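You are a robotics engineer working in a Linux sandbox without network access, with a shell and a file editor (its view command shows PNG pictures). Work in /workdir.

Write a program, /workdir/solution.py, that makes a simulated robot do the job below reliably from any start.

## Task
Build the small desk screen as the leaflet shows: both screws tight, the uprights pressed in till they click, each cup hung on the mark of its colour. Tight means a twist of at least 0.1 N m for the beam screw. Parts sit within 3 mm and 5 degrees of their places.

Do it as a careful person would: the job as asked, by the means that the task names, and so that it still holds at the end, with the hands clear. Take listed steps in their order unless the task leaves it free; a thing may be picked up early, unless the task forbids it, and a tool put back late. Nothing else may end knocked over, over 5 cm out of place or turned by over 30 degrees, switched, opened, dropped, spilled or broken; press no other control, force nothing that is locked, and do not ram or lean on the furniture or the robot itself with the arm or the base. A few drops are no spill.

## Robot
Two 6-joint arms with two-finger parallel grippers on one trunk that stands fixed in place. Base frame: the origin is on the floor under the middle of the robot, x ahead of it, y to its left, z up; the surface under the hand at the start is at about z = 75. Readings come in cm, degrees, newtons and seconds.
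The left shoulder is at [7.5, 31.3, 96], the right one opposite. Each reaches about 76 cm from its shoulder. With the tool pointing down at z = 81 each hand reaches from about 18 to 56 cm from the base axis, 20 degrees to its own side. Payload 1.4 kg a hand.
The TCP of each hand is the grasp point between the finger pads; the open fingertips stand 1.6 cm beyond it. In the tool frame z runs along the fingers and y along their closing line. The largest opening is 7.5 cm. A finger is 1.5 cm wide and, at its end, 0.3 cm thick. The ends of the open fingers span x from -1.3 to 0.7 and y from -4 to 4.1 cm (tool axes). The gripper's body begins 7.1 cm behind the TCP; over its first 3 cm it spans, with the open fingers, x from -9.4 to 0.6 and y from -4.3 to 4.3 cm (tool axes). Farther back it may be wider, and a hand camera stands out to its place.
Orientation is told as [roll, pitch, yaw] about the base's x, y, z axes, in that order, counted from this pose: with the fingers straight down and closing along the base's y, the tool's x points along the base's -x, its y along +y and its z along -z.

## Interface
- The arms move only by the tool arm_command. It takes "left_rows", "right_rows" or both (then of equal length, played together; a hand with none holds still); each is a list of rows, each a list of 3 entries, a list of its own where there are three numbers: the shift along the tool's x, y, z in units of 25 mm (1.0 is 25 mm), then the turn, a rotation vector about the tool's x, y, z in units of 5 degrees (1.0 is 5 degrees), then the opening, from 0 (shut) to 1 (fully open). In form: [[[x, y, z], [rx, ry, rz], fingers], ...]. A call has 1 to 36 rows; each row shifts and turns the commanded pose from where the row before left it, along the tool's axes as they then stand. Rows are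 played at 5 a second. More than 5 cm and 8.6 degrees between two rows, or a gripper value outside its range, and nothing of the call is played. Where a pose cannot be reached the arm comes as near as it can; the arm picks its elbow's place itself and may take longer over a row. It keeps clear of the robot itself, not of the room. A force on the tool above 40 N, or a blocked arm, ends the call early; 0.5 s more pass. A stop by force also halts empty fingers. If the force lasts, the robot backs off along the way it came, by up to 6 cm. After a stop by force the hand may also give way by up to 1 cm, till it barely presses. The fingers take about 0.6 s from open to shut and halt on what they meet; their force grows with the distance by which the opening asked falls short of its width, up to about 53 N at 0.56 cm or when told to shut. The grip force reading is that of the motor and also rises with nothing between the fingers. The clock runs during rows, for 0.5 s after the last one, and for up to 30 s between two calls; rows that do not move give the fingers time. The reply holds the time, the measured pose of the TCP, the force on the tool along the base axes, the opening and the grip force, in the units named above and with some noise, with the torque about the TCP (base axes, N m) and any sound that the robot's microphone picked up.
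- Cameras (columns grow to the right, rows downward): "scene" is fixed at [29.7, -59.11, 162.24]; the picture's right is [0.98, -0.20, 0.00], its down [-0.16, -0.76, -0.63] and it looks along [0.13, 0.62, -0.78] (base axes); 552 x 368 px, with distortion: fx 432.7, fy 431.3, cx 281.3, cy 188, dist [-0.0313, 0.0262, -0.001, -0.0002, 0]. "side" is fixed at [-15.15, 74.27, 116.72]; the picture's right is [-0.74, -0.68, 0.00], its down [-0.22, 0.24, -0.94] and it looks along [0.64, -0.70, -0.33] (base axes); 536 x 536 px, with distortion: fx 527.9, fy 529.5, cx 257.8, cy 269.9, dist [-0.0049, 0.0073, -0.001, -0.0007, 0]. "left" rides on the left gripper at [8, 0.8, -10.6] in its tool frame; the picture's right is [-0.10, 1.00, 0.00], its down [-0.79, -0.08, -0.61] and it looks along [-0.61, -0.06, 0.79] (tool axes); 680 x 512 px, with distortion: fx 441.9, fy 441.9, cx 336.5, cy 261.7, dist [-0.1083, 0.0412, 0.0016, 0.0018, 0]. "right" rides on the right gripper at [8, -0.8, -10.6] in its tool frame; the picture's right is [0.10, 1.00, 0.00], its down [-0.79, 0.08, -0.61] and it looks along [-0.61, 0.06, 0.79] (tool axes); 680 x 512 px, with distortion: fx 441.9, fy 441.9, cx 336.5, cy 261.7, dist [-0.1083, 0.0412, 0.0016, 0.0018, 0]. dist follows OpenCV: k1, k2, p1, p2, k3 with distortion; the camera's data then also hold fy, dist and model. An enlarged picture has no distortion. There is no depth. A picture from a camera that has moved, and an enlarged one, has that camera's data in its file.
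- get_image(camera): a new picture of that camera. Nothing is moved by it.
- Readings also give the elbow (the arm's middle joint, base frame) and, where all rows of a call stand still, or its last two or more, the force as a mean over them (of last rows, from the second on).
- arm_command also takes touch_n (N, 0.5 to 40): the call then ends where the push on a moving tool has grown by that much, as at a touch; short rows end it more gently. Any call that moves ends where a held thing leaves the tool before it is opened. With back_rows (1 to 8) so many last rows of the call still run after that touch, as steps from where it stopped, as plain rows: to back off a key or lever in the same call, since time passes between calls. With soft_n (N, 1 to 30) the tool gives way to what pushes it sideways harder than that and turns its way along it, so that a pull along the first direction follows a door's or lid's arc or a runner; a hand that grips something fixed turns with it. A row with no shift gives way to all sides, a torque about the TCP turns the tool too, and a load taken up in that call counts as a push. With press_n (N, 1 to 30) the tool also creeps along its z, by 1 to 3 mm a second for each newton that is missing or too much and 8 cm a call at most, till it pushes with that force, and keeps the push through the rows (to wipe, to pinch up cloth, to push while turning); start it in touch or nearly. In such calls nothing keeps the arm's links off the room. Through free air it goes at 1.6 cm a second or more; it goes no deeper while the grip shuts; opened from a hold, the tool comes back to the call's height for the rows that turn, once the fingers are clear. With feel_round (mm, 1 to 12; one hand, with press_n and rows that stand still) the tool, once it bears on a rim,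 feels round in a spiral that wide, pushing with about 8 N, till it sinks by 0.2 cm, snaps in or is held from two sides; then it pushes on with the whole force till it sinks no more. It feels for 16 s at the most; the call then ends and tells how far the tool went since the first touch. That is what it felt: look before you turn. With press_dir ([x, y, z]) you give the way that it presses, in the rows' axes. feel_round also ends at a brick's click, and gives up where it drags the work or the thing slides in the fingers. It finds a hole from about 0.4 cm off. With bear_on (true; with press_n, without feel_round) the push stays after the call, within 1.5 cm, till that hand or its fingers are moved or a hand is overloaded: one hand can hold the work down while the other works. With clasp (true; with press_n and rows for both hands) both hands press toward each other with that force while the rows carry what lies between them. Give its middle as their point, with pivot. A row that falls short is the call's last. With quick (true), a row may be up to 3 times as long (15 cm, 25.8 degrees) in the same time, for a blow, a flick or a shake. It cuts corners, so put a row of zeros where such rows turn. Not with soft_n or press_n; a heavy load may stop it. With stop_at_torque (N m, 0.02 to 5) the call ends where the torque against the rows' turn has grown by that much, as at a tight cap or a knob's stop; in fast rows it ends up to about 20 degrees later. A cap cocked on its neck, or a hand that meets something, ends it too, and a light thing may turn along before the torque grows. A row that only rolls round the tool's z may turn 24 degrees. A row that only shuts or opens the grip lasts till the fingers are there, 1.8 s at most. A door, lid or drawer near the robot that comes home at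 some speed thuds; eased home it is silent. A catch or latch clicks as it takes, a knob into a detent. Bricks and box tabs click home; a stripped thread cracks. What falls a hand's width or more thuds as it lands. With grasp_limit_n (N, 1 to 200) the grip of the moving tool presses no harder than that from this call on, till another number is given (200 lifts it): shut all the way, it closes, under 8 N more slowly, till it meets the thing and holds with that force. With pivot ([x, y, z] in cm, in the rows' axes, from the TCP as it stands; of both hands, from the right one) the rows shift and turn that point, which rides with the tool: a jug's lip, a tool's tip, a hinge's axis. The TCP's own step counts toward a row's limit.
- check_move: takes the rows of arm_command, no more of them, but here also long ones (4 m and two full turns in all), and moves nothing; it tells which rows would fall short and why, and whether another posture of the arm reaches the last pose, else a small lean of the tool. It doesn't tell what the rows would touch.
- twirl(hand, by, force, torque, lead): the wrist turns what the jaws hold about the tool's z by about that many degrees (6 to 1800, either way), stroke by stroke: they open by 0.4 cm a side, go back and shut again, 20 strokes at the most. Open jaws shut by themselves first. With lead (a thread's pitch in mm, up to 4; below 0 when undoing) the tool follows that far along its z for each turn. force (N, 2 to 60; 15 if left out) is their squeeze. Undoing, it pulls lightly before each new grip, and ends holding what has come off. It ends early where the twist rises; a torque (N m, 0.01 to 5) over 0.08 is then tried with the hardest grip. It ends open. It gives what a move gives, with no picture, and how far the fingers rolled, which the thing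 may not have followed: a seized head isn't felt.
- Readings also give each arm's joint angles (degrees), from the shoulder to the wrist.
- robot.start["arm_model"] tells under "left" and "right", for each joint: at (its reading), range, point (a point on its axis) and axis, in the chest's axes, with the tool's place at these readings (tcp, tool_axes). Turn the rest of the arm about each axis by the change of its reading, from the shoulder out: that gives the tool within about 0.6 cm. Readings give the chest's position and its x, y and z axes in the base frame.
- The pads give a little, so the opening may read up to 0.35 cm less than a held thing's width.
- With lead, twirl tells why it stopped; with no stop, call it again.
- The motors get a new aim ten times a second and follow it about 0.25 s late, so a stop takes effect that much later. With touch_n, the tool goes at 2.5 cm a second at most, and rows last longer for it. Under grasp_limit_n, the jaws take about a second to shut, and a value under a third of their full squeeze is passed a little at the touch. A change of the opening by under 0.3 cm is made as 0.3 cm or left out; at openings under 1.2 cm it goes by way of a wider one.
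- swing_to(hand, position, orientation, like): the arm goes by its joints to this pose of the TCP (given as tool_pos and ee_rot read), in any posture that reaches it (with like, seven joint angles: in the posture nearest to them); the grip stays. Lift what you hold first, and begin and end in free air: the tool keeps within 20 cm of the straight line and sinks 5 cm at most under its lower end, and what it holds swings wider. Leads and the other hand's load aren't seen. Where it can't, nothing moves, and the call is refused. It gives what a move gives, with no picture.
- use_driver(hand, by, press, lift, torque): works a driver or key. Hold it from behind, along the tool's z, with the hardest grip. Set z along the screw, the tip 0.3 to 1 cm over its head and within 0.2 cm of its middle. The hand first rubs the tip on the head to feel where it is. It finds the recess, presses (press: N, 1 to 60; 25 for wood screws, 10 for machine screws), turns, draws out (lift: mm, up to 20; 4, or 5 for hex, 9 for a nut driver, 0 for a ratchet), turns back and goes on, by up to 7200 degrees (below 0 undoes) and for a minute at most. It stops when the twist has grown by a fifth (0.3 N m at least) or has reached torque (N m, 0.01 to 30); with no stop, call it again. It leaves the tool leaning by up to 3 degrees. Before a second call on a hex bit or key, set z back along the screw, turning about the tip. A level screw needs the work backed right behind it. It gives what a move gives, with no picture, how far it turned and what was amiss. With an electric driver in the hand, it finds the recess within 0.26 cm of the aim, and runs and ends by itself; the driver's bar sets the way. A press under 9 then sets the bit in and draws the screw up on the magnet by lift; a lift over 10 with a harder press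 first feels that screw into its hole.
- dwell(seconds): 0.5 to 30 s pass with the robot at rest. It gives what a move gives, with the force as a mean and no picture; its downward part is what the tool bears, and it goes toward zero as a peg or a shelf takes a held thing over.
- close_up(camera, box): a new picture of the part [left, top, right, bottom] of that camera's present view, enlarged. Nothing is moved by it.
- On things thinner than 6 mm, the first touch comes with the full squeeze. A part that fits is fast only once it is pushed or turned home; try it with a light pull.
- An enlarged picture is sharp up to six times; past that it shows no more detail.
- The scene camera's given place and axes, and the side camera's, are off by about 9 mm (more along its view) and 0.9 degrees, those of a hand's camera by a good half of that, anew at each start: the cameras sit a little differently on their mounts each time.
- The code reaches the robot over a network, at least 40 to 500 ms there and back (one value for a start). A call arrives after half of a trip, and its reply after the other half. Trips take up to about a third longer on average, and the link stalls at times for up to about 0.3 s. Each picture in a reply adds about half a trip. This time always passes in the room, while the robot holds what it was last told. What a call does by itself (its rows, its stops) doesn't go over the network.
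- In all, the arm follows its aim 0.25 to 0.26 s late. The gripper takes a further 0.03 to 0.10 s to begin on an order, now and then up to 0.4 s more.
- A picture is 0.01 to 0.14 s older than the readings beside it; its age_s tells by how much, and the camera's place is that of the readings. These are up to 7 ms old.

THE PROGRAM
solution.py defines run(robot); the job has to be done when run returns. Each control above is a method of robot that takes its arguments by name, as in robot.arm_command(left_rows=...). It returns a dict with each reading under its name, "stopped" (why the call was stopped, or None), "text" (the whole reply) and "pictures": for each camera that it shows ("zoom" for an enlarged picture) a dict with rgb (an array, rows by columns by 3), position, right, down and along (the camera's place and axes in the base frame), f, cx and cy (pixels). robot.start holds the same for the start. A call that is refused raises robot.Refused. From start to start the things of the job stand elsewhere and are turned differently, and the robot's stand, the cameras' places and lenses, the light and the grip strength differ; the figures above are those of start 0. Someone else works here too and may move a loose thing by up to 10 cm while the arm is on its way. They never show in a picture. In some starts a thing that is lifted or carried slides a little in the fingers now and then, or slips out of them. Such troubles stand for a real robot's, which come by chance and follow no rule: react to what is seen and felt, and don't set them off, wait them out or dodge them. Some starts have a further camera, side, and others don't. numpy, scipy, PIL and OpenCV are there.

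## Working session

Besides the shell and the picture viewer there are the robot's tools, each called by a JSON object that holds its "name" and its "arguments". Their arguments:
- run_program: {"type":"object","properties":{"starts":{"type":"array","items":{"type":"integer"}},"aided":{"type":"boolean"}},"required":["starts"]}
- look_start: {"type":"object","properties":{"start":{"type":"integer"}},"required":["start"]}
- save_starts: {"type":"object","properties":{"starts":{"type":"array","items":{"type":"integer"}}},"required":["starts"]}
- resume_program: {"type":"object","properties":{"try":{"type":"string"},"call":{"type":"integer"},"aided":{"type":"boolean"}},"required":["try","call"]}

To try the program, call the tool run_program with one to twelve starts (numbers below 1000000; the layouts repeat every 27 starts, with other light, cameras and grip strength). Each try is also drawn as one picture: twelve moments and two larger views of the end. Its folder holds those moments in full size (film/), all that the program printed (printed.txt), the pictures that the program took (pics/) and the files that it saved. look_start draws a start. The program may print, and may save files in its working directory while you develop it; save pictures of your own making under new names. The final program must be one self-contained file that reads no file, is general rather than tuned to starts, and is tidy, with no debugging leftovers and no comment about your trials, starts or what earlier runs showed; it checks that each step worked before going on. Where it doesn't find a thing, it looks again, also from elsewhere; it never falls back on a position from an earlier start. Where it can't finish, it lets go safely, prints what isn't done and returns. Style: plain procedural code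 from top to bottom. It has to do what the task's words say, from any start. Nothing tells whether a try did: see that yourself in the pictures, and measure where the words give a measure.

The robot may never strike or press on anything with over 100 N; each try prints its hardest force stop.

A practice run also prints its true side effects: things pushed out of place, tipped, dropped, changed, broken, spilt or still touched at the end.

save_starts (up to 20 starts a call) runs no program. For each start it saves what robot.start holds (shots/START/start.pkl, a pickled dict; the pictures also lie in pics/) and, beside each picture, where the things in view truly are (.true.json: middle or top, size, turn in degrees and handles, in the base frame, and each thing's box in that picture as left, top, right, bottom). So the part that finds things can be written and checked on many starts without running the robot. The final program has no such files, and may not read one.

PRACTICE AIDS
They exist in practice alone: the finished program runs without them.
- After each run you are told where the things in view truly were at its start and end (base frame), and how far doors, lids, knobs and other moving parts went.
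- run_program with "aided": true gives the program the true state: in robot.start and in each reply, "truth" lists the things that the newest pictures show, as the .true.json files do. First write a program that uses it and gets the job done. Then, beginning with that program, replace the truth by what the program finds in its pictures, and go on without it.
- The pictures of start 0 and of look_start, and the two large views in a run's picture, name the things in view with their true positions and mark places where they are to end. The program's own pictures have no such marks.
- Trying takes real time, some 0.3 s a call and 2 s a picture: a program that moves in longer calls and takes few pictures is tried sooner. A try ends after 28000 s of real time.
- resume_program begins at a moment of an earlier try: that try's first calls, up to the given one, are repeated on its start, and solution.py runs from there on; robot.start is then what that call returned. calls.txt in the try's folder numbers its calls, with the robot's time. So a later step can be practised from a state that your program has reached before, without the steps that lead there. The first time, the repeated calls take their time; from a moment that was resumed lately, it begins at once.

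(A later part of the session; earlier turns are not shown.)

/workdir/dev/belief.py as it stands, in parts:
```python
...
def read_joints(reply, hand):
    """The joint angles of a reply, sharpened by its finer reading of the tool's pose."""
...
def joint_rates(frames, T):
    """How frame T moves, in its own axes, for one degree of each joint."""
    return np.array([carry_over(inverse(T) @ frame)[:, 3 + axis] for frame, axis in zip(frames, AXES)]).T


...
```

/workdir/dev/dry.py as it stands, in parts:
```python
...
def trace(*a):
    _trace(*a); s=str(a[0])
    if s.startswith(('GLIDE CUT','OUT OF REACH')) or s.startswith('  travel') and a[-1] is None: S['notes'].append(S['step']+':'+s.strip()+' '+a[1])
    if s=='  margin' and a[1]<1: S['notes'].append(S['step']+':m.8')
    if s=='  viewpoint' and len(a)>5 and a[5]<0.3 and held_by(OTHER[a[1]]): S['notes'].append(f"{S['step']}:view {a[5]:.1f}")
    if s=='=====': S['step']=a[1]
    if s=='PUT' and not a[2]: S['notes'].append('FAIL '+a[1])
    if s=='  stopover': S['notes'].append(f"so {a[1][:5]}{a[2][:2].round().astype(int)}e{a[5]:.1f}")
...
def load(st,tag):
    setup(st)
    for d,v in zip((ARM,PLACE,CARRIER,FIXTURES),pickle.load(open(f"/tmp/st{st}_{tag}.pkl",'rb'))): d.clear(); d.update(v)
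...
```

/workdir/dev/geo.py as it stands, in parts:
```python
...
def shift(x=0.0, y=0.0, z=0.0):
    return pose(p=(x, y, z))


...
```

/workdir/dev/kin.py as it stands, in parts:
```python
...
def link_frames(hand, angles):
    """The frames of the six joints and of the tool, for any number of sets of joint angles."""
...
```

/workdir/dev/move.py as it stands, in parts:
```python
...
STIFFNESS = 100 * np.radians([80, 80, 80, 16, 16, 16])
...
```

```bash
cd /workdir/runs; python3 - <<'E'
import re,numpy as np
np.set_printoptions(precision=2,suppress=True,linewidth=170)
v=lambda s:np.array(s.split(),float)
for s in (7,1,5):
  print('start',s)
  L=open(f'036_start{s}/trace.txt').read().split('\n'); acc={'left':[],'right':[]}; tr={'left':[],'right':[]}
  for l in L:
    if l.startswith('    pulse'):
        a=re.findall(r'\[(.*?)\]',l); acc[l.split()[1]].append(v(a[1])-v(a[0]))
    if l.startswith('  track'): tr[l.split()[1]].append(v(re.findall(r'\[(.*?)\]',l)[0]))
    if l.startswith('CHECKPOINT') and ('done' in l or 'haul' in l or 'parked' in l) and (s==7 or 'slat' in l):
        h='right'
        print('  ',l[11:28],'pulse err',np.mean(acc[h],0) if acc[h] else '',len(acc[h]),'track',np.median(tr[h],0) if tr[h] else '',len(tr[h])); acc={'left':[],'right':[]}; tr={'left':[],'right':[]}
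E
grep -a "^REPLY" 036_start7/trace.txt | cut -c1-200 | grep -av "heard: snap" | head -30
```

```text
start 7
   parked_rail call  pulse err [-0.21  0.16  0.    0.12  0.07  0.1 ] 1 track [ 0.01 -0.1   0.   -0.16 -0.08  0.01] 10
   parked_beam call  pulse err  0 track [ 0.12  0.23  0.01  0.15 -0.38  0.08] 2
   parked_pen call 9 pulse err [-0.15  0.09  0.02  0.24 -0.04 -0.07] 1 track [ 0.02 -0.34 -0.38 -0.04 -0.05  0.02] 6
   parked_beam call  pulse err  0 track [ 0.03 -0.17  0.   -0.03 -0.46  0.04] 3
   parked_pen call 1 pulse err [-0.03 -0.26 -0.17  0.14  0.   -0.  ] 7 track [ 0.03 -0.07  0.04 -0.16 -0.06  0.01] 8
   parked_beam call  pulse err  0 track [ 0.34 -0.29  0.73 -0.41 -0.32 -0.51] 1
   haul call 275 t 6 pulse err [ 0.   -0.13  0.09  0.02  0.02  0.  ] 12 track [ 0.19 -0.02  0.39 -2.45 -0.11  0.17] 32
   done_spacer 1 cal pulse err  0 track [-0.02 -0.17  0.08 -0.01 -0.39 -0.09] 3
   done_spacer 2 cal pulse err  0 track [-0.01 -0.14 -0.18 -0.11 -0.17  0.06] 2
   done_beam call 49 pulse err  0 track [ 0.    0.09 -0.46  0.21 -0.23  0.12] 2
   done_screw 1 call pulse err  0 track [-0.05  0.02 -0.52  0.34 -0.3   0.17] 2
   done_screw 2 call pulse err  0 track [-0.21 -0.21 -0.21 -0.02 -0.13  0.06] 2
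   done_upright 1 ca pulse err  0 track [ 0.03 -0.27 -0.05 -0.05 -0.3  -0.1 ] 2
   done_upright 2 ca pulse err  0 track [-0.04 -0.17  0.29 -0.05 -0.15  0.23] 2
   done_brown slat c pulse err [-0.   -0.   -0.16  0.07  0.01  0.  ] 376 track [ 0.01  0.29 -0.13  0.    0.    0.  ] 47
start 1
   done_brown slat c pulse err [-0.02 -0.01 -0.01 -0.02  0.    0.01] 62 track [ 0.05 -0.05  0.08 -0.09 -0.04  0.03] 95
   done_beige slat c pulse err [ 0.02 -0.03 -0.07  0.09  0.01 -0.01] 33 track [-0.1   0.3  -0.02 -0.11 -0.01 -0.04] 13
   done_teal slat ca pulse err [ 0.03 -0.03  0.06 -0.01 -0.    0.  ] 21 track [ 0.02  0.18  0.27 -0.24  0.   -0.02] 11
start 5
   done_brown slat c pulse err [ 0.01 -0.03 -0.17  0.08  0.01  0.  ] 90 track [ 0.08 -0.06  0.07 -0.09 -0.07 -0.02] 83
   done_beige slat c pulse err [ 0.02 -0.    0.09 -0.03  0.   -0.04] 27 track [ 0.    0.24  0.22 -0.16 -0.08 -0.01] 13
   done_teal slat ca pulse err [-0.03 -0.01  0.04 -0.02  0.01  0.01] 98 track [-0.01 -0.19  0.07  0.01  0.    0.04] 35
REPLY 70 arm_command stopped in row 7 (left hand): the held thing left the tool; the commanded pose is now the measured one
REPLY 91 arm_command stopped in row 5 (right hand): the held thing left the tool; the commanded pose is now the measured one
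REPLY 121 arm_command stopped in row 8 (left hand): the held thing left the tool; the commanded pose is now the measured one
REPLY 242 arm_command stopped in row 6 (right hand): the arm was blocked; the commanded pose is now the measured one
REPLY 244 arm_command stopped in row 8 (right hand): the arm was blocked; the commanded pose is now the measured one
REPLY 246 arm_command stopped in row 8 (right hand): the arm was blocked; the commanded pose is now the measured one
REPLY 422 arm_command stopped in row 7 (left hand): the held thing left the tool; the commanded pose is now the measured one
REPLY 965 arm_command stopped in row 4 (left hand): the force on the tool passed its limit at 40 N (the readings are from after the stop); the commanded pose is now the measured one
```

```bash
cd /workdir/dev; cat > t40.py <<'E'
import sys,pickle,numpy as np
from move import *
np.set_printoptions(precision=2,suppress=True,linewidth=190)
def leads(run,hand):
    v,log=pickle.load(open(f'/workdir/runs/{run}/log.pkl','rb')); out=[]
    for i,(n,name,k,r,aim) in enumerate(log):
        if 'time' not in r: continue
        read=read_joints(r,hand); fr=link_frames(hand,read); J=joint_rates(fr,shift(*fr[6][:3,3]))
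        tau=(np.array(r[hand+'_ft_force'])@J[:3]*np.degrees(1)+100*np.array(r[hand+'_ft_torque'])@J[3:])
        a=log[i+1][4][hand] if i+1<len(log) else None
        if a is not None: out.append((n,name,r['time'],read,a-read,-tau/STIFFNESS,r['stopped']))
    return out
if __name__=='__main__':
    for n,name,t,read,mine,meas,st in leads(sys.argv[1],sys.argv[2]):
        if int(sys.argv[3])<=n<=int(sys.argv[4]): print(n,name[:5],read,'mine',mine,'meas',meas,'diff',meas-mine)
E
grep -a "SHOW\|gripped brown\|ENTER brown" /workdir/runs/036_start7/trace.txt | grep -a -B2 -A2 "brown" | head -24; python3 t40.py 036_start7 right 1305 1335
```

```text
  SHOW 1184 left 1 t 2217.40
  SHOW 1186 left 1 t 2221.00
  gripped brown slat 0.76 1.20 [-0.02 -0.04 -0.08 -0.05 0.01 0.02]
  SHOW 1193 left 1 t 2233.50
  SHOW 1196 left 1 t 2241.60
--
  SHOW 1207 right 1 t 2272.40
  SHOW 1209 right 1 t 2275.90
  gripped brown slat 0.79 1.20 [0.22 0.01 0.48 0.02 0.78 0.03]
  SHOW 1219 right 1 t 2291.40
  SHOW 1225 right 2 t 2308.60
--
  SHOW 1299 right 2 t 2391.20
  SHOW 1301 left 3 t 2391.20
ENTER brown slat 0 14.60 [12.59 14.02] [0.16 0.08 13.30 0.61 -2.48 -0.08]
  SHOW 1318 right 2 t 2417.60
  SHOW 1320 left 3 t 2417.60
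--
  SHOW 1376 right 2 t 2482.30
  SHOW 1378 left 3 t 2482.30
ENTER brown slat 0 13.50 [12.19 13.27] [0.06 0.13 12.73 1.80 -1.88 -0.02]
  SHOW 1395 right 2 t 2509.20
  SHOW 1397 left 3 t 2509.20
--
1305 arm_c [47.98 32.63 59.03 62.42 -5.1  -4.91] mine [ 0.49 -0.01  0.18  0.06  0.09  0.13] meas [ 0.23 -0.66 -1.11 -4.18  0.36 -0.01] diff [-0.26 -0.65 -1.29 -4.23  0.27 -0.14]
1306 arm_c [48.13 32.29 58.99 61.99 -4.68 -4.5 ] mine [-0.15 -0.01 -0.25  0.28 -0.45 -0.41] meas [-0.15 -0.73 -0.93 -2.92 -0.34  0.1 ] diff [ 0.   -0.73 -0.68 -3.2   0.1   0.5 ]
1307 arm_c [48.35 32.48 59.99 61.69 -4.96 -4.77] mine [-0.22 -0.54 -1.3   0.15  0.25  0.28] meas [-0.23 -0.49 -0.24  0.31 -0.5   0.31] diff [-0.01  0.05  1.06  0.17 -0.75  0.03]
1308 arm_c [48.38 31.7  59.99 61.29 -4.89 -4.8 ] mine [-0.04  0.43 -0.28  0.24 -0.1   0.03] meas [-0.06 -0.22 -0.38 -1.39 -0.07  0.29] diff [-0.02 -0.65 -0.1  -1.63  0.03  0.26]
1309 arm_c [48.19 32.29 59.92 61.24 -4.61 -4.81] mine [ 0.19 -0.93 -0.21 -0.11 -0.31  0.02] meas [ 0.06 -0.49 -0.46 -0.72 -0.01  0.05] diff [-0.13  0.44 -0.25 -0.62  0.3   0.03]
1310 arm_c [48.2  32.28 59.8  61.01 -4.89 -4.84] mine [-0.01 -0.34 -0.17  0.07  0.26  0.04] meas [ 0.07  0.58  0.91  3.3   0.17 -0.07] diff [ 0.08  0.92  1.08  3.23 -0.09 -0.11]
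1311 arm_c [48.1  31.81 60.72 60.6  -4.9  -4.71] mine [ 0.1   0.12 -1.21  0.25 -0.02 -0.12] meas [ 0.18 -0.25 -0.32 -1.01  0.36 -0.12] diff [ 0.08 -0.37  0.89 -1.25  0.38  0.  ]
1312 arm_c [47.93 31.99 60.69 61.51 -5.19 -4.71] mine [ 0.17 -0.53 -0.26 -1.07  0.26 -0.  ] meas [0.03 0.14 0.52 2.46 0.14 0.02] diff [-0.14  0.66  0.78  3.53 -0.12  0.02]
1313 arm_c [48.39 31.92 60.92 61.   -4.91 -4.69] mine [-0.47 -0.27 -0.51  0.36 -0.31 -0.01] meas [-0.46 -0.82 -1.25 -4.36 -0.88  0.21] diff [ 0.01 -0.55 -0.74 -4.72 -0.57  0.22]
1314 arm_c [48.18 32.81 60.49 61.49 -4.91 -4.7 ] mine [ 0.21 -1.24  0.14 -0.64 -0.02  0.02] meas [ 0.29 -0.91 -1.19 -3.76  0.45 -0.16] diff [ 0.08  0.33 -1.33 -3.11  0.47 -0.18]
1315 arm_c [48.51 32.52 60.53 61.33 -4.78 -4.7 ] mine [-0.33 -0.06 -0.32  0.02 -0.15  0.01] meas [ 0.13 -0.97 -1.61 -6.    0.11 -0.22] diff [ 0.47 -0.91 -1.29 -6.02  0.26 -0.23]
1316 arm_c [48.31 32.55 61.13 61.2  -4.42 -4.38] mine [ 0.21 -0.38 -0.89 -0.02 -0.39 -0.31] meas [ 0.11 -0.54 -0.37 -0.35  0.1  -0.16] diff [-0.09 -0.16  0.52 -0.33  0.49  0.15]
1317 arm_c [48.17 32.1  61.31 60.6  -4.62 -4.78] mine [ 0.13  0.1  -0.47  0.45  0.18  0.4 ] meas [ 0.07 -0.67 -0.95 -3.17  0.17 -0.03] diff [-0.06 -0.77 -0.49 -3.62 -0.01 -0.43]
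1323 arm_c [48.01 33.32 60.58 61.17 -4.99 -4.48] mine [ 0.16 -1.57  0.45 -0.72  0.35 -0.29] meas [-0.12  0.54  0.99  3.92 -0.04 -0.03] diff [-0.28  2.11  0.55  4.64 -0.39  0.26]
1324 arm_c [47.96 32.94 60.23 61.62 -4.8  -5.01] mine [ 0.06  0.03  0.06 -0.59 -0.22  0.53] meas [-0.06 -1.11 -1.63 -5.65 -0.39  0.06] diff [-0.11 -1.15 -1.69 -5.06 -0.17 -0.47]
1325 arm_c [47.83 32.91 59.8  62.19 -4.67 -4.53] mine [ 0.13 -0.31  0.14 -0.72 -0.15 -0.48] meas [ 0.04 -0.35 -0.48 -1.66  0.08 -0.14] diff [-0.08 -0.04 -0.62 -0.94  0.23  0.34]
1326 arm_c [47.78 32.88 59.45 62.26 -4.38 -4.69] mine [ 0.06 -0.32  0.07 -0.21 -0.31  0.17] meas [-0.06 -1.05 -1.66 -6.07 -0.2  -0.14] diff [-0.12 -0.73 -1.73 -5.86  0.1  -0.31]
1327 arm_c [48.4  33.43 59.2  62.58 -5.   -4.71] mine [-0.62 -0.9  -0.04 -0.47  0.59  0.03] meas [-0.21 -0.31 -0.31 -0.79 -0.26  0.21] diff [ 0.41  0.59 -0.28 -0.32 -0.85  0.18]
1328 arm_c [48.38 33.54 59.03 62.5  -5.1  -4.89] mine [ 0.02 -0.45 -0.12 -0.06  0.08  0.19] meas [ 0.34 -0.15 -0.04  0.3   0.54 -0.12] diff [ 0.33  0.3   0.08  0.37  0.46 -0.31]
1329 arm_c [48.57 33.47 58.96 62.56 -5.59 -4.6 ] mine [-0.18 -0.28 -0.21 -0.2   0.47 -0.29] meas [-0.23 -1.   -1.44 -4.98 -0.38 -0.14] diff [-0.05 -0.73 -1.23 -4.77 -0.85  0.15]
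1335 arm_c [48.08 33.08 59.28 62.69 -4.99 -4.61] mine [ 0.48  0.05 -0.61 -0.27 -0.64  0.01] meas [ 0.04 -0.66 -1.13 -4.28 -0.2  -0.14] diff [-0.45 -0.71 -0.52 -4.02  0.43 -0.16]
```

```bash
cd /workdir/dev; ls; wc -l geo.py shapes.py see.py kin.py parts.py belief.py find.py move.py plan.py look.py survey.py grasp.py handle.py haul.py mate.py screw.py build.py devrun.py trace0.py; cat mk.py
```

```text
belief.py
build.py
cal1.py
cal2.py
cal3.py
cal4.py
cal5.py
cal6.py
cal7.py
cal8.py
cal9.py
devlib.py
devrun.py
dry.py
e1.py
ed.py
find.py
fing.pkl
geo.py
grasp.py
handle.py
haul.py
kin.pkl
kin.py
lay.py
look.py
map.py
mate.py
mg
mk.py
mont.py
move.py
off.py
offl.py
old
old035
ortho.py
parts.py
plan.py
screw.py
see.py
shapes.py
survey.py
t1.py
t10.py
t11.py
t12.py
t13.py
t14.py
t15.py
t16.py
t17.py
t18.py
t19.py
t2.py
t20.py
t21.py
t22.py
t23.py
t24.py
t3.py
t30.py
t31.py
t4.py
t40.py
t5.py
t6.py
t7.py
t8.py
t9.py
trace0.py
tv
x1.py
x2.py
   106 geo.py
    93 shapes.py
   195 see.py
   107 kin.py
   128 parts.py
   188 belief.py
   231 find.py
   148 move.py
   132 plan.py
    67 look.py
   109 survey.py
   159 grasp.py
   174 handle.py
   110 haul.py
   185 mate.py
    94 screw.py
   140 build.py
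    74 devrun.py
    12 trace0.py
  2452 total
import sys,re
MODS='geo shapes see kin parts belief find move plan look survey grasp handle haul mate screw build'.split()
args=sys.argv[1:]
final='--final' in args
args=[a for a in args if a!='--final']
out=''
for f in ([] if final else ['trace0'])+MODS+args:
    s=open('/workdir/dev/'+f+'.py').read()
    s=re.sub(r'(?m)^from \w+ import \*\n','',s)
    if final: s=re.sub(r'(?m)^.*#dbg\n','',s)
    out+=('\n\n' if out else '')+s
open('/workdir/solution.py','w').write(out)
```

```bash
cd /workdir/dev; cat build.py
```

```text
from screw import *
# ---------------------------------------------------------------- building the screen


def clicked(reply):
    return any(sound in line for line in reply["text"].split("\n") if line.startswith("heard") for sound in ("snap", "click"))


def push(robot, hand, force, point):
    """Push down with a point of the tool for a moment, and ease off again."""
    read = ARM[hand]["read"]
    rest, lead = rest_aim(hand, read), force_lead(hand, read, -force * Z, point)
    reply = play(robot, hand, [rest + part * lead for part in (0.3, 0.6, 0.85, 1, 1, 1, 1, 0.6, 0.3, 0)])
    trace("PUSH", force, reply[hand + "_ft_force"], ARM[hand]["read"] - read, clicked(reply))  #dbg
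    return reply


def press_home(robot, hand, name):
    """Push the upright in the hand down its own axis, harder and harder, till it clicks."""
    return any(clicked(push(robot, hand, force, PLACE[name][:3, 3])) for force in range(14, 43, 4))


def centre_cup(robot, hand, name, eyes):
    """Shift a cup that is hooked over the rail to the middle of its mark, and let it down there."""
    tip = shift(0, CUPS[name][1] - HOOK / 2, CUPS[name][2])
    for _ in range(4):
        settle(robot, hand, shift(z=0.25) @ seat_of(name) @ tip, PLACE[name] @ tip, [0.05, 0.15, 0.12, 2, 0.8, 2])
        dip(robot, hand, name, 0.05)
        watch(robot, name, eyes)
        if abs(gap(seat_of(name) @ tip, where(name) @ tip)[0]) < 0.1:
            break


def suppose_seated(name, doubt):
    seat = inverse(where("foot")) @ seat_of(name) @ shift(z=SCREW_START * (name in SCREWS))
    relabel(name, spin(Z, -gap(seat, PLACE[name])[5] * (name in SPACERS + SCREWS)))
    suppose(name, "foot", seat, doubt)


def is_seated(robot, name):
    """Look whether a part that was left in its seat sits right there; of them all, only a cup can have fallen out."""
    tips = apply(where(name), tips_of(name))
    points = [tip + offset for tip in tips for offset in 2.5 * np.array([X, -X, Y, -Y, Z])]
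    span = np.linalg.norm(tips[0] - tips[-1])
    for hand in ("left", "right", "left"):
        go_home(robot, OTHER[hand])
        goal = viewpoint(hand, points, (18 + span / 2, 32 + span), 35, skip=[name], margin=2.5)
        if goal is not None and travel(robot, hand, goal) and watch(robot, name, [hand])["part"]:
            trace("CHECK", name, seat_miss(name), tip_misses(name))  #dbg
            return (abs(tip_misses(name)) < 0.3).all() and abs(seat_miss(name)[3:5]).max() < 4
    if name in CUPS:
        find_again(robot, name)
    return name not in CUPS


def put(robot, name):
    """Take a part and leave it in its seat; tells whether it is in."""
    if CARRIER[name] not in HANDS and not fetch(robot, name):
        return False
    hand = CARRIER[name]
    eyes = present(robot, hand, name)
    if not eyes or not all(pass_gate(robot, hand, name, eyes, *gate) for gate in gates_of(name)):
        return False
    checkpoint("entered_" + name)  #dbg
    height = {"screw": SCREW_START + 0.1, "upright": 0.1, "cup": 0.5}.get(kind_of(name), 0)
    lower(robot, hand, name, eyes, height)
    if not still_held(robot, hand, name) or tip_misses(name)[:, 2].max() > height + 0.6:
        return False
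    if name in CUPS:
        centre_cup(robot, hand, name, eyes)
    if name in UPRIGHTS and not press_home(robot, hand, name):
        return False
    go_home(robot, OTHER[hand])
    let_go(robot, hand, name, "foot")
    loosen(name, [0.15, 0.15, 0.4, 2, 2, 2])
    after_contact(hand)
    suppose_seated(name, [0.03, 0.03, 0.1, 0.5, 0.5, 1] if name in SCREWS else [0.3, 0.15, 0.3, 1.5, 1, 1])
    if name in SCREWS:
        checkpoint("in_" + name)  #dbg
        return tighten(robot, hand, name)
    if not is_seated(robot, name) and name not in UPRIGHTS:
        return False
    if name not in CUPS:
        suppose_seated(name, [0.03, 0.03, 0.03, 0.15, 0.15, 0.7] if name in UPRIGHTS else [0.1, 0.07, 0.03, 0.3, 0.15, 0.3])
    return True


def lift_out(robot, hand):
    """Raise a part that hasn't gone into its seat till it is clear of it."""
    name = held_by(hand)
    if "foot" in PLACE and np.linalg.norm(seat_miss(name)[:2]) < 3:
        glide(robot, hand, shift(z=max(entry_of(name) + 2 - seat_miss(name)[2], 0)) @ where(hand), 0.4)


def do_step(robot, name):
    """Fit one part, trying again where that fails, and with a fresh grasp every other time; tells whether it is in."""
    for attempt in range(6):
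        if name not in PLACE or "foot" not in PLACE:
            break
        done = tighten(robot, "left", name) if name in SCREWS and CARRIER[name] == "foot" else put(robot, name)
        trace("PUT", name, done, [r for r in against_truth() if r[0] == name])  #dbg
        if done:
            return True
        if CARRIER.get(name) in HANDS:
            lift_out(robot, CARRIER[name])
            if attempt % 2 and name not in SCREWS + UPRIGHTS:
                put_aside(robot, CARRIER[name])
    return False


def build(robot, undone):
    """Do the steps in their order, and strike each from the list once it is done."""
    if not survey(robot):
        return
    checkpoint("survey")  #dbg
    clear_the_way(robot)
    if not haul_foot(robot):
        return
    checkpoint("haul")  #dbg
    assemble(robot, undone)


def assemble(robot, undone):
    while undone:
        trace("=====", undone[0])  #dbg
        if not do_step(robot, undone[0]):
            break
        checkpoint("done_" + undone[0])  #dbg
        undone.pop(0)


def job(robot):
    undone = list(SEATS)
    begin_belief(robot.start)
    begin_driving(robot)
    build(robot, undone)
    for hand in HANDS:
        put_aside(robot, hand)
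        go_home(robot, hand)
    print("Not done: " + ", ".join(undone) if undone else "The desk screen is built.")
```

```bash
cd /workdir/dev; cat mate.py screw.py
```

```text
from haul import *
# ---------------------------------------------------------------- putting a part in its seat
# For each kind: the places on it where it first meets what takes it; then, for each narrow place
# that it has to pass, how far above its seat that is and the miss allowed along and about its axes.

SCREW_START = 0.52
TIPS = {"spacer": [(0, 0, 0)], "beam": [(-STUD, 0, 0), (STUD, 0, 0)], "screw": [(0, 0, -2)], "upright": [(0, 0, -1.8)],
        "slat": [(-16.5, 0, 0), (16.5, 0, 0)], "rail": [(-POST, 0, 0), (POST, 0, 0)]}
GATES = {"spacer": [(4.0, [0.05, 0.05, 0.12, 1.2, 1.2, 90])],
         "beam": [(1.0, [0.05, 0.05, 0.12, 1, 0.4, 0.25])],
         "screw": [(2.0, [0.04, 0.04, 0.1, 2, 2, 90])],
         "upright": [(1.8, [0.04, 0.04, 0.12, 0.8, 0.8, 1])],
         "slat": [(1.1, [0.05, 0.1, 0.18, 1.5, 0.4, 0.35]), (0, [0.15, 0.08, 0.18, 1.5, 0.4, 0.3])],
         "rail": [(1.1, [0.06, 0.06, 0.12, 1.5, 0.4, 0.25])],
         "cup": [(1.5, [0.15, 0.06, 0.15, 1, 1.5, 1])]}
SUPPORTS = {"screw": ["beam"], "upright": ["beam"], "slat": UPRIGHTS, "rail": UPRIGHTS, "cup": ["rail"]}


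def tips_of(name):
    return np.array([(0, CUPS[name][1] - LIP, CUPS[name][2] - 1.9)] if name in CUPS else TIPS[kind_of(name)])


def tip_of(name):
    return shift(*np.mean(tips_of(name), 0))


def gates_of(name):
    stack = SEATS["rail"][2, 3] - SEATS[name][2, 3] if name in SLATS else 0
    return [(stack + height, np.array(room)) for height, room in GATES[kind_of(name)]]


def entry_of(name):
    """How high above its seat a part first meets what takes it."""
    return gates_of(name)[0][0]


def seat_of(name):
    """Where a part belongs in the room, going by the parts that take it."""
    supports = SUPPORTS.get(kind_of(name), [])
    if supports == UPRIGHTS:
        left, right = (apply(where(upright), (0, 0, 14.2)) for upright in UPRIGHTS)
        along = unit(right - left)
        across = unit(np.cross(Z, along))
        return pose(np.c_[along, across, np.cross(along, across)], (left + right) / 2) @ inverse(SEATS["rail"]) @ SEATS[name]
    return where(supports[0]) @ inverse(SEATS[supports[0]]) @ SEATS[name] if supports else where("foot") @ SEATS[name]


def seat_miss(name):
    """How the part stands to its seat, in the seat's axes."""
    return gap(seat_of(name), where(name))


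def tip_misses(name):
    """How far each tip of the part is from its place, in the seat's axes."""
    return apply(inverse(seat_of(name)) @ where(name), tips_of(name)) - tips_of(name)


def after_contact(hand):
    """Pressing may have shifted things a little: the arm in its play, the foot on the table, a part in the fingers."""
    loosen((hand, "slack"), np.full(6, 0.1))
    loosen_flat("foot", 0.03, 0.1)
    if held_by(hand):
        loosen_grip(held_by(hand), 0.03, 1.2 if held_by(hand) in SLATS else 0.4)


def post_watcher(robot, hand, name):
    """Bring the other hand's camera to where it sees the part meet its seat."""
    seat, entry = seat_of(name), entry_of(name)
    tips = apply(shift(z=entry + 0.3) @ seat, tips_of(name))
    points = [tip + offset for tip in tips for offset in 1.3 * np.array([X, -X, Y, -Y, 0 * Z])]
    others = reading_for(hand, np.array([tool_for(name, shift(z=up) @ seat) for up in (entry, entry + 3, entry / 2, 0)]))[0]
    span = np.linalg.norm(tips[0] - tips[-1])
    set_grip(robot, OTHER[hand], 0.5)
    for _ in range(2):
        goal = viewpoint(OTHER[hand], points, (15 + span / 2, 42 + span), 20, others, camera_pose(hand)[:3, 2], [name], 2.5)
        if goal is not None and travel(robot, OTHER[hand], goal):
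            return True
    return False


def watch(robot, name, eyes):
    """Look closely at a part and at its seat; tells for each of the two whether it was seen."""
    spots = [(tip, 3.5 if name in SPACERS else 2.5) for tip in apply(where(name), tips_of(name))]
    loosen(name, [0.01, 0.01, 0.01, 0.1, 0.1, 0.1])
    seen = {"part": False, "seat": False}
    for eye in eyes:
        shares = look(robot, eye, ["foot", *SUPPORTS.get(kind_of(name), []), name], spots)
        for key, share in shares.items():
            seen["part" if key == name else "seat"] |= share > 0
        trace("  watch", eye, name, list(shares.values()), seat_miss(name), "sd", np.sqrt(np.diag(relative_rates(name, "foot") @ COVER @ relative_rates(name, "foot").T)))  #dbg
    return seen


def shoulder_line(hand, name):
    """How far the part's tip moves for one degree of the shoulder."""
    return joint_rates(arm_frames(hand), shift(*(where(name) @ tip_of(name))[:3, 3]))[:3] @ SHOULDER


def line_up(robot, hand, name, eyes, place, room):
    """Hold a part just above this place, where a turn of the shoulder alone will bring it there; tells whether it is near."""
    tip = tip_of(name)
    for attempt in range(6):
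        line = shoulder_line(hand, name)
        goal = shift(*2 * room[2] * line / line[2]) @ seat_of(name) @ place
        miss = np.linalg.norm(gap(where(name) @ tip, goal @ tip) / room)
        if not still_held(robot, hand, name) or reading_for(hand, tool_for(name, goal))[1] < 0:
            return False
        if attempt == 5 or attempt and miss < 1.6:
            return miss < 4
        if pose_distance(where(name), goal) > 1.2:
            glide(robot, hand, tool_for(name, shift(z=0.2) @ goal), 0.4)
        settle(robot, hand, goal @ tip, PLACE[name] @ tip, room, 14)
        watch(robot, name, eyes)


def dip(robot, hand, name, height):
    """Lower the part by the shoulder alone, till it is this high above its seat or clearly bears on something."""
    for extra in (0.2, 0.6, 1.0, 1.5, 2.0):
        heights = tip_misses(name)[:, 2]
        left = heights.mean() - height
        if left < 0.05 or np.ptp(heights) > 0.8:
            break
        rest, angle = rest_aim(hand, ARM[hand]["read"]), left / -shoulder_line(hand, name)[2]
        play(robot, hand, [rest + SHOULDER * (FRICTION + extra + angle / 2)] * 2 + [rest + SHOULDER * angle / 2])
        trace("   dip", extra, seat_miss(name))  #dbg
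    after_contact(hand)


def fetch(robot, name):
    """Take a part in a way that suits its seat, by way of another place if that makes it easier; tells whether it is in a hand."""
    seat, rise = seat_of(name) @ shift(z=SCREW_START * (name in SCREWS)), entry_of(name) + 2
    grasp = best_grasp(name, seat @ likenesses(name), rise)
    if grasp["appeal"] < COMFORTABLE:
        place, worth = choose_stopover(name, lying_ways(name), seat, rise)
        if worth > max(HOPELESS, grasp["appeal"] + 2):
            if not move_part(robot, name, place):
                return False
            grasp = best_grasp(name, seat @ likenesses(name), rise)
    if grasp["appeal"] < HOPELESS or not take(robot, name, grasp, max(4, rise - seat_miss(name)[2]) if CARRIER[name] == "foot" else 4):
        return False
    relabel(name, inverse(grasp["goal"]) @ seat)
    return True


def present(robot, hand, name):
    """Hold a part a little above its seat; tells which cameras see it there."""
    staging = shift(0, -2, entry_of(name) + 0.7) if name in CUPS else shift(z=entry_of(name) + 2)
    if not carry(robot, hand, name, seat_of(name) @ staging):
        return []
    eyes = [hand] + [OTHER[hand]] * post_watcher(robot, hand, name)
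    if not watch(robot, name, eyes)["seat"]:
        relocate(robot, "foot")
        return []
    glide(robot, hand, tool_for(name, shift(z=entry_of(name) + 0.6) @ seat_of(name)), 0.4)
    return eyes


def pass_gate(robot, hand, name, eyes, height, room):
    """Bring the tips of a part past a narrow place, trying a little to one side or another where one bears on its rim."""
    depth, aside = 0.55 if name in SLATS else 0.4, np.zeros(2)
    for attempt in range(6):
        if not line_up(robot, hand, name, eyes, shift(*aside, height), room):
            return False
        dip(robot, hand, name, height - depth)
        watch(robot, name, eyes)
        heights = tip_misses(name)[:, 2]
        trace("ENTER", name, attempt, height, heights, seat_miss(name))  #dbg
        if heights.max() < height - depth / 2:
            return True
        away = np.clip((heights[0] - heights[-1]) / 4, -0.1, 0.1) * (name in SLATS)
        aside = RANDOM.normal(size=2) * 0.06 * (attempt > 0) + (away, 0)
    return False


def lower(robot, hand, name, eyes, height):
    """Lower a part that has entered its seat till it is this high above it, or gets no farther."""
    stalls = 0
    while seat_miss(name)[2] > height + 0.1 and stalls < 2:
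        before = seat_miss(name)[2]
        goal = max(before - 1.5, height - 0.1)
        glide(robot, hand, tool_for(name, shift(z=goal) @ seat_of(name)), 0.3, -3 * Z)
        trace("LOWER", seat_miss(name))  #dbg
        stalls += seat_miss(name)[2] > (before + goal) / 2
    after_contact(hand)
    watch(robot, name, eyes)
from mate import *
# ---------------------------------------------------------------- turning a screw with the fingers
# The tool leans so that its fingertips are right under the wrist, which can then roll it round the screw by itself.

TIGHT, WRIST_DRAG = 0.115, 0.05
LONG_STROKE, SHORT_STROKE = (84, 28, -28, -84), (27, 9, -9, -27)
RUNNING_TWISTS = []
HEAD_GRASP = grasp_pose((0, 0, 0), 0, 11) @ shift(-0.25, 0, -1.65)


def wrist_stroke(hand, read, rolls):
    """Readings that follow on from read, with the wrist at each of the rolls and the fingertips in their place."""
    pivot, reads = inverse(HEAD_GRASP), []
    goal = (arm_frames(hand, read)[6] @ pivot)[:3, 3]
    for roll in rolls:
        read = np.r_[read[:5], roll]
        for _ in range(4):
            frames = arm_frames(hand, read)
            point = (frames[6] @ pivot)[:3, 3]
            read[3:5] += np.linalg.solve(joint_rates(frames, shift(*point))[:2, 3:5], (goal - point)[:2])
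        reads.append(read)
    return np.array(reads)


def stroke_start(hand, name, height, roll):
    """The tool's pose at which a stroke begins, with the fingertips this high above the beam."""
    head = seat_of(name)[:3, 3] + (height + 0.22) * Z
    out = head - BASE[hand]
    middle = reading_for(hand, flat_pose(*head[:2], np.degrees(np.arctan2(out[1], out[0])), head[2]) @ HEAD_GRASP)[0]
    return arm_frames(hand, wrist_stroke(hand, middle, [roll])[0])[6]


def roll_to(robot, hand, roll, push=0 * Z):
    read = ARM[hand]["read"]
    return track(robot, hand, wrist_stroke(hand, read, np.linspace(read[5], roll, 3 + int(abs(roll - read[5]) / 8))[1:]), push)


def head_height(robot, hand, name):
    """Look how far a screw still stands out of the beam."""
    loosen(name, [0, 0, 0.05, 0, 0, 0])
    look(robot, hand, ["foot", "beam", name], small_spot(name))
    return seat_miss(name)[2]


def pinch_head(robot, hand, name, roll):
    """Set the fingertips on the beam beside a screw's head, with the wrist at this roll, and shut them."""
    roll_to(robot, hand, roll)
    take_aim(robot, hand)
    head_height(robot, hand, name)
    goal = stroke_start(hand, name, 0.08, roll)
    tip = inverse(goal) @ shift(*(goal @ inverse(HEAD_GRASP))[:3, 3])
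    settle(robot, hand, goal @ tip, tip, [0.1, 0.1, 0.1, 3, 3, 10], 6)
    play(robot, hand, [rest_aim(hand, ARM[hand]["read"]) + SHOULDER * (FRICTION + 0.6)] * 2)
    set_grip(robot, hand, 0)


def turn_head(robot, hand, name, rolls):
    """Pinch the head and turn it from the first of the rolls to the last; gives the twist that is felt at each of the others."""
    pinch_head(robot, hand, name, rolls[0])
    twists = []
    for roll in rolls[1:]:
        if 0.75 < ARM[hand]["width"] < 1.2 and not ARM[hand]["lost"]:
            reply = roll_to(robot, hand, roll, -3.5 * Z)
            lever = (where(hand) - seat_of(name))[:3, 3] / 100
            twists.append(reply[hand + "_ft_torque"][2] + np.cross(lever, reply[hand + "_ft_force"])[2])
    PLACE[name] = PLACE[name] @ shift(z=-np.clip((rolls[0] - ARM[hand]["read"][5]) / 3600, 0, max(seat_miss(name)[2], 0)))
    trace("STROKE", "h", seat_miss(name)[2], screws_truth(), "w", ARM[hand]["width"], np.array(twists), "head", apply(inverse(where(hand)), seat_of(name)[:3, 3]))  #dbg
    relax(robot, hand)
    set_grip(robot, hand, 2.6)
    take_aim(robot, hand)
    after_contact(hand)
    return np.array(twists)


def tighten(robot, hand, name):
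    """Turn a screw down till its head is on the beam and, in three strokes, resists with more than the twist asked for."""
    ARM[hand]["grip"] = 2.6
    if not travel_to(robot, hand, stroke_start(hand, name, 2.5, LONG_STROKE[0])):
        return False
    head_height(robot, hand, name)
    glide(robot, hand, stroke_start(hand, name, 0.4, LONG_STROKE[0]), 0.4)
    near, firm = False, 0
    for _ in range(24):
        twists = turn_head(robot, hand, name, SHORT_STROKE if near else LONG_STROKE)
        if seat_miss(name)[2] > 0.2:
            RUNNING_TWISTS.extend(twists)
        elif len(twists):
            excess = twists - np.median(RUNNING_TWISTS + [WRIST_DRAG])
            firm += len(excess) > 1 and excess.mean() > TIGHT
            near = excess[-1] > TIGHT / 2 or excess.mean() > TIGHT / 2
        if firm == 3:
            break
    glide(robot, hand, shift(z=3) @ where(hand), 0.6)
    return firm > 0
```

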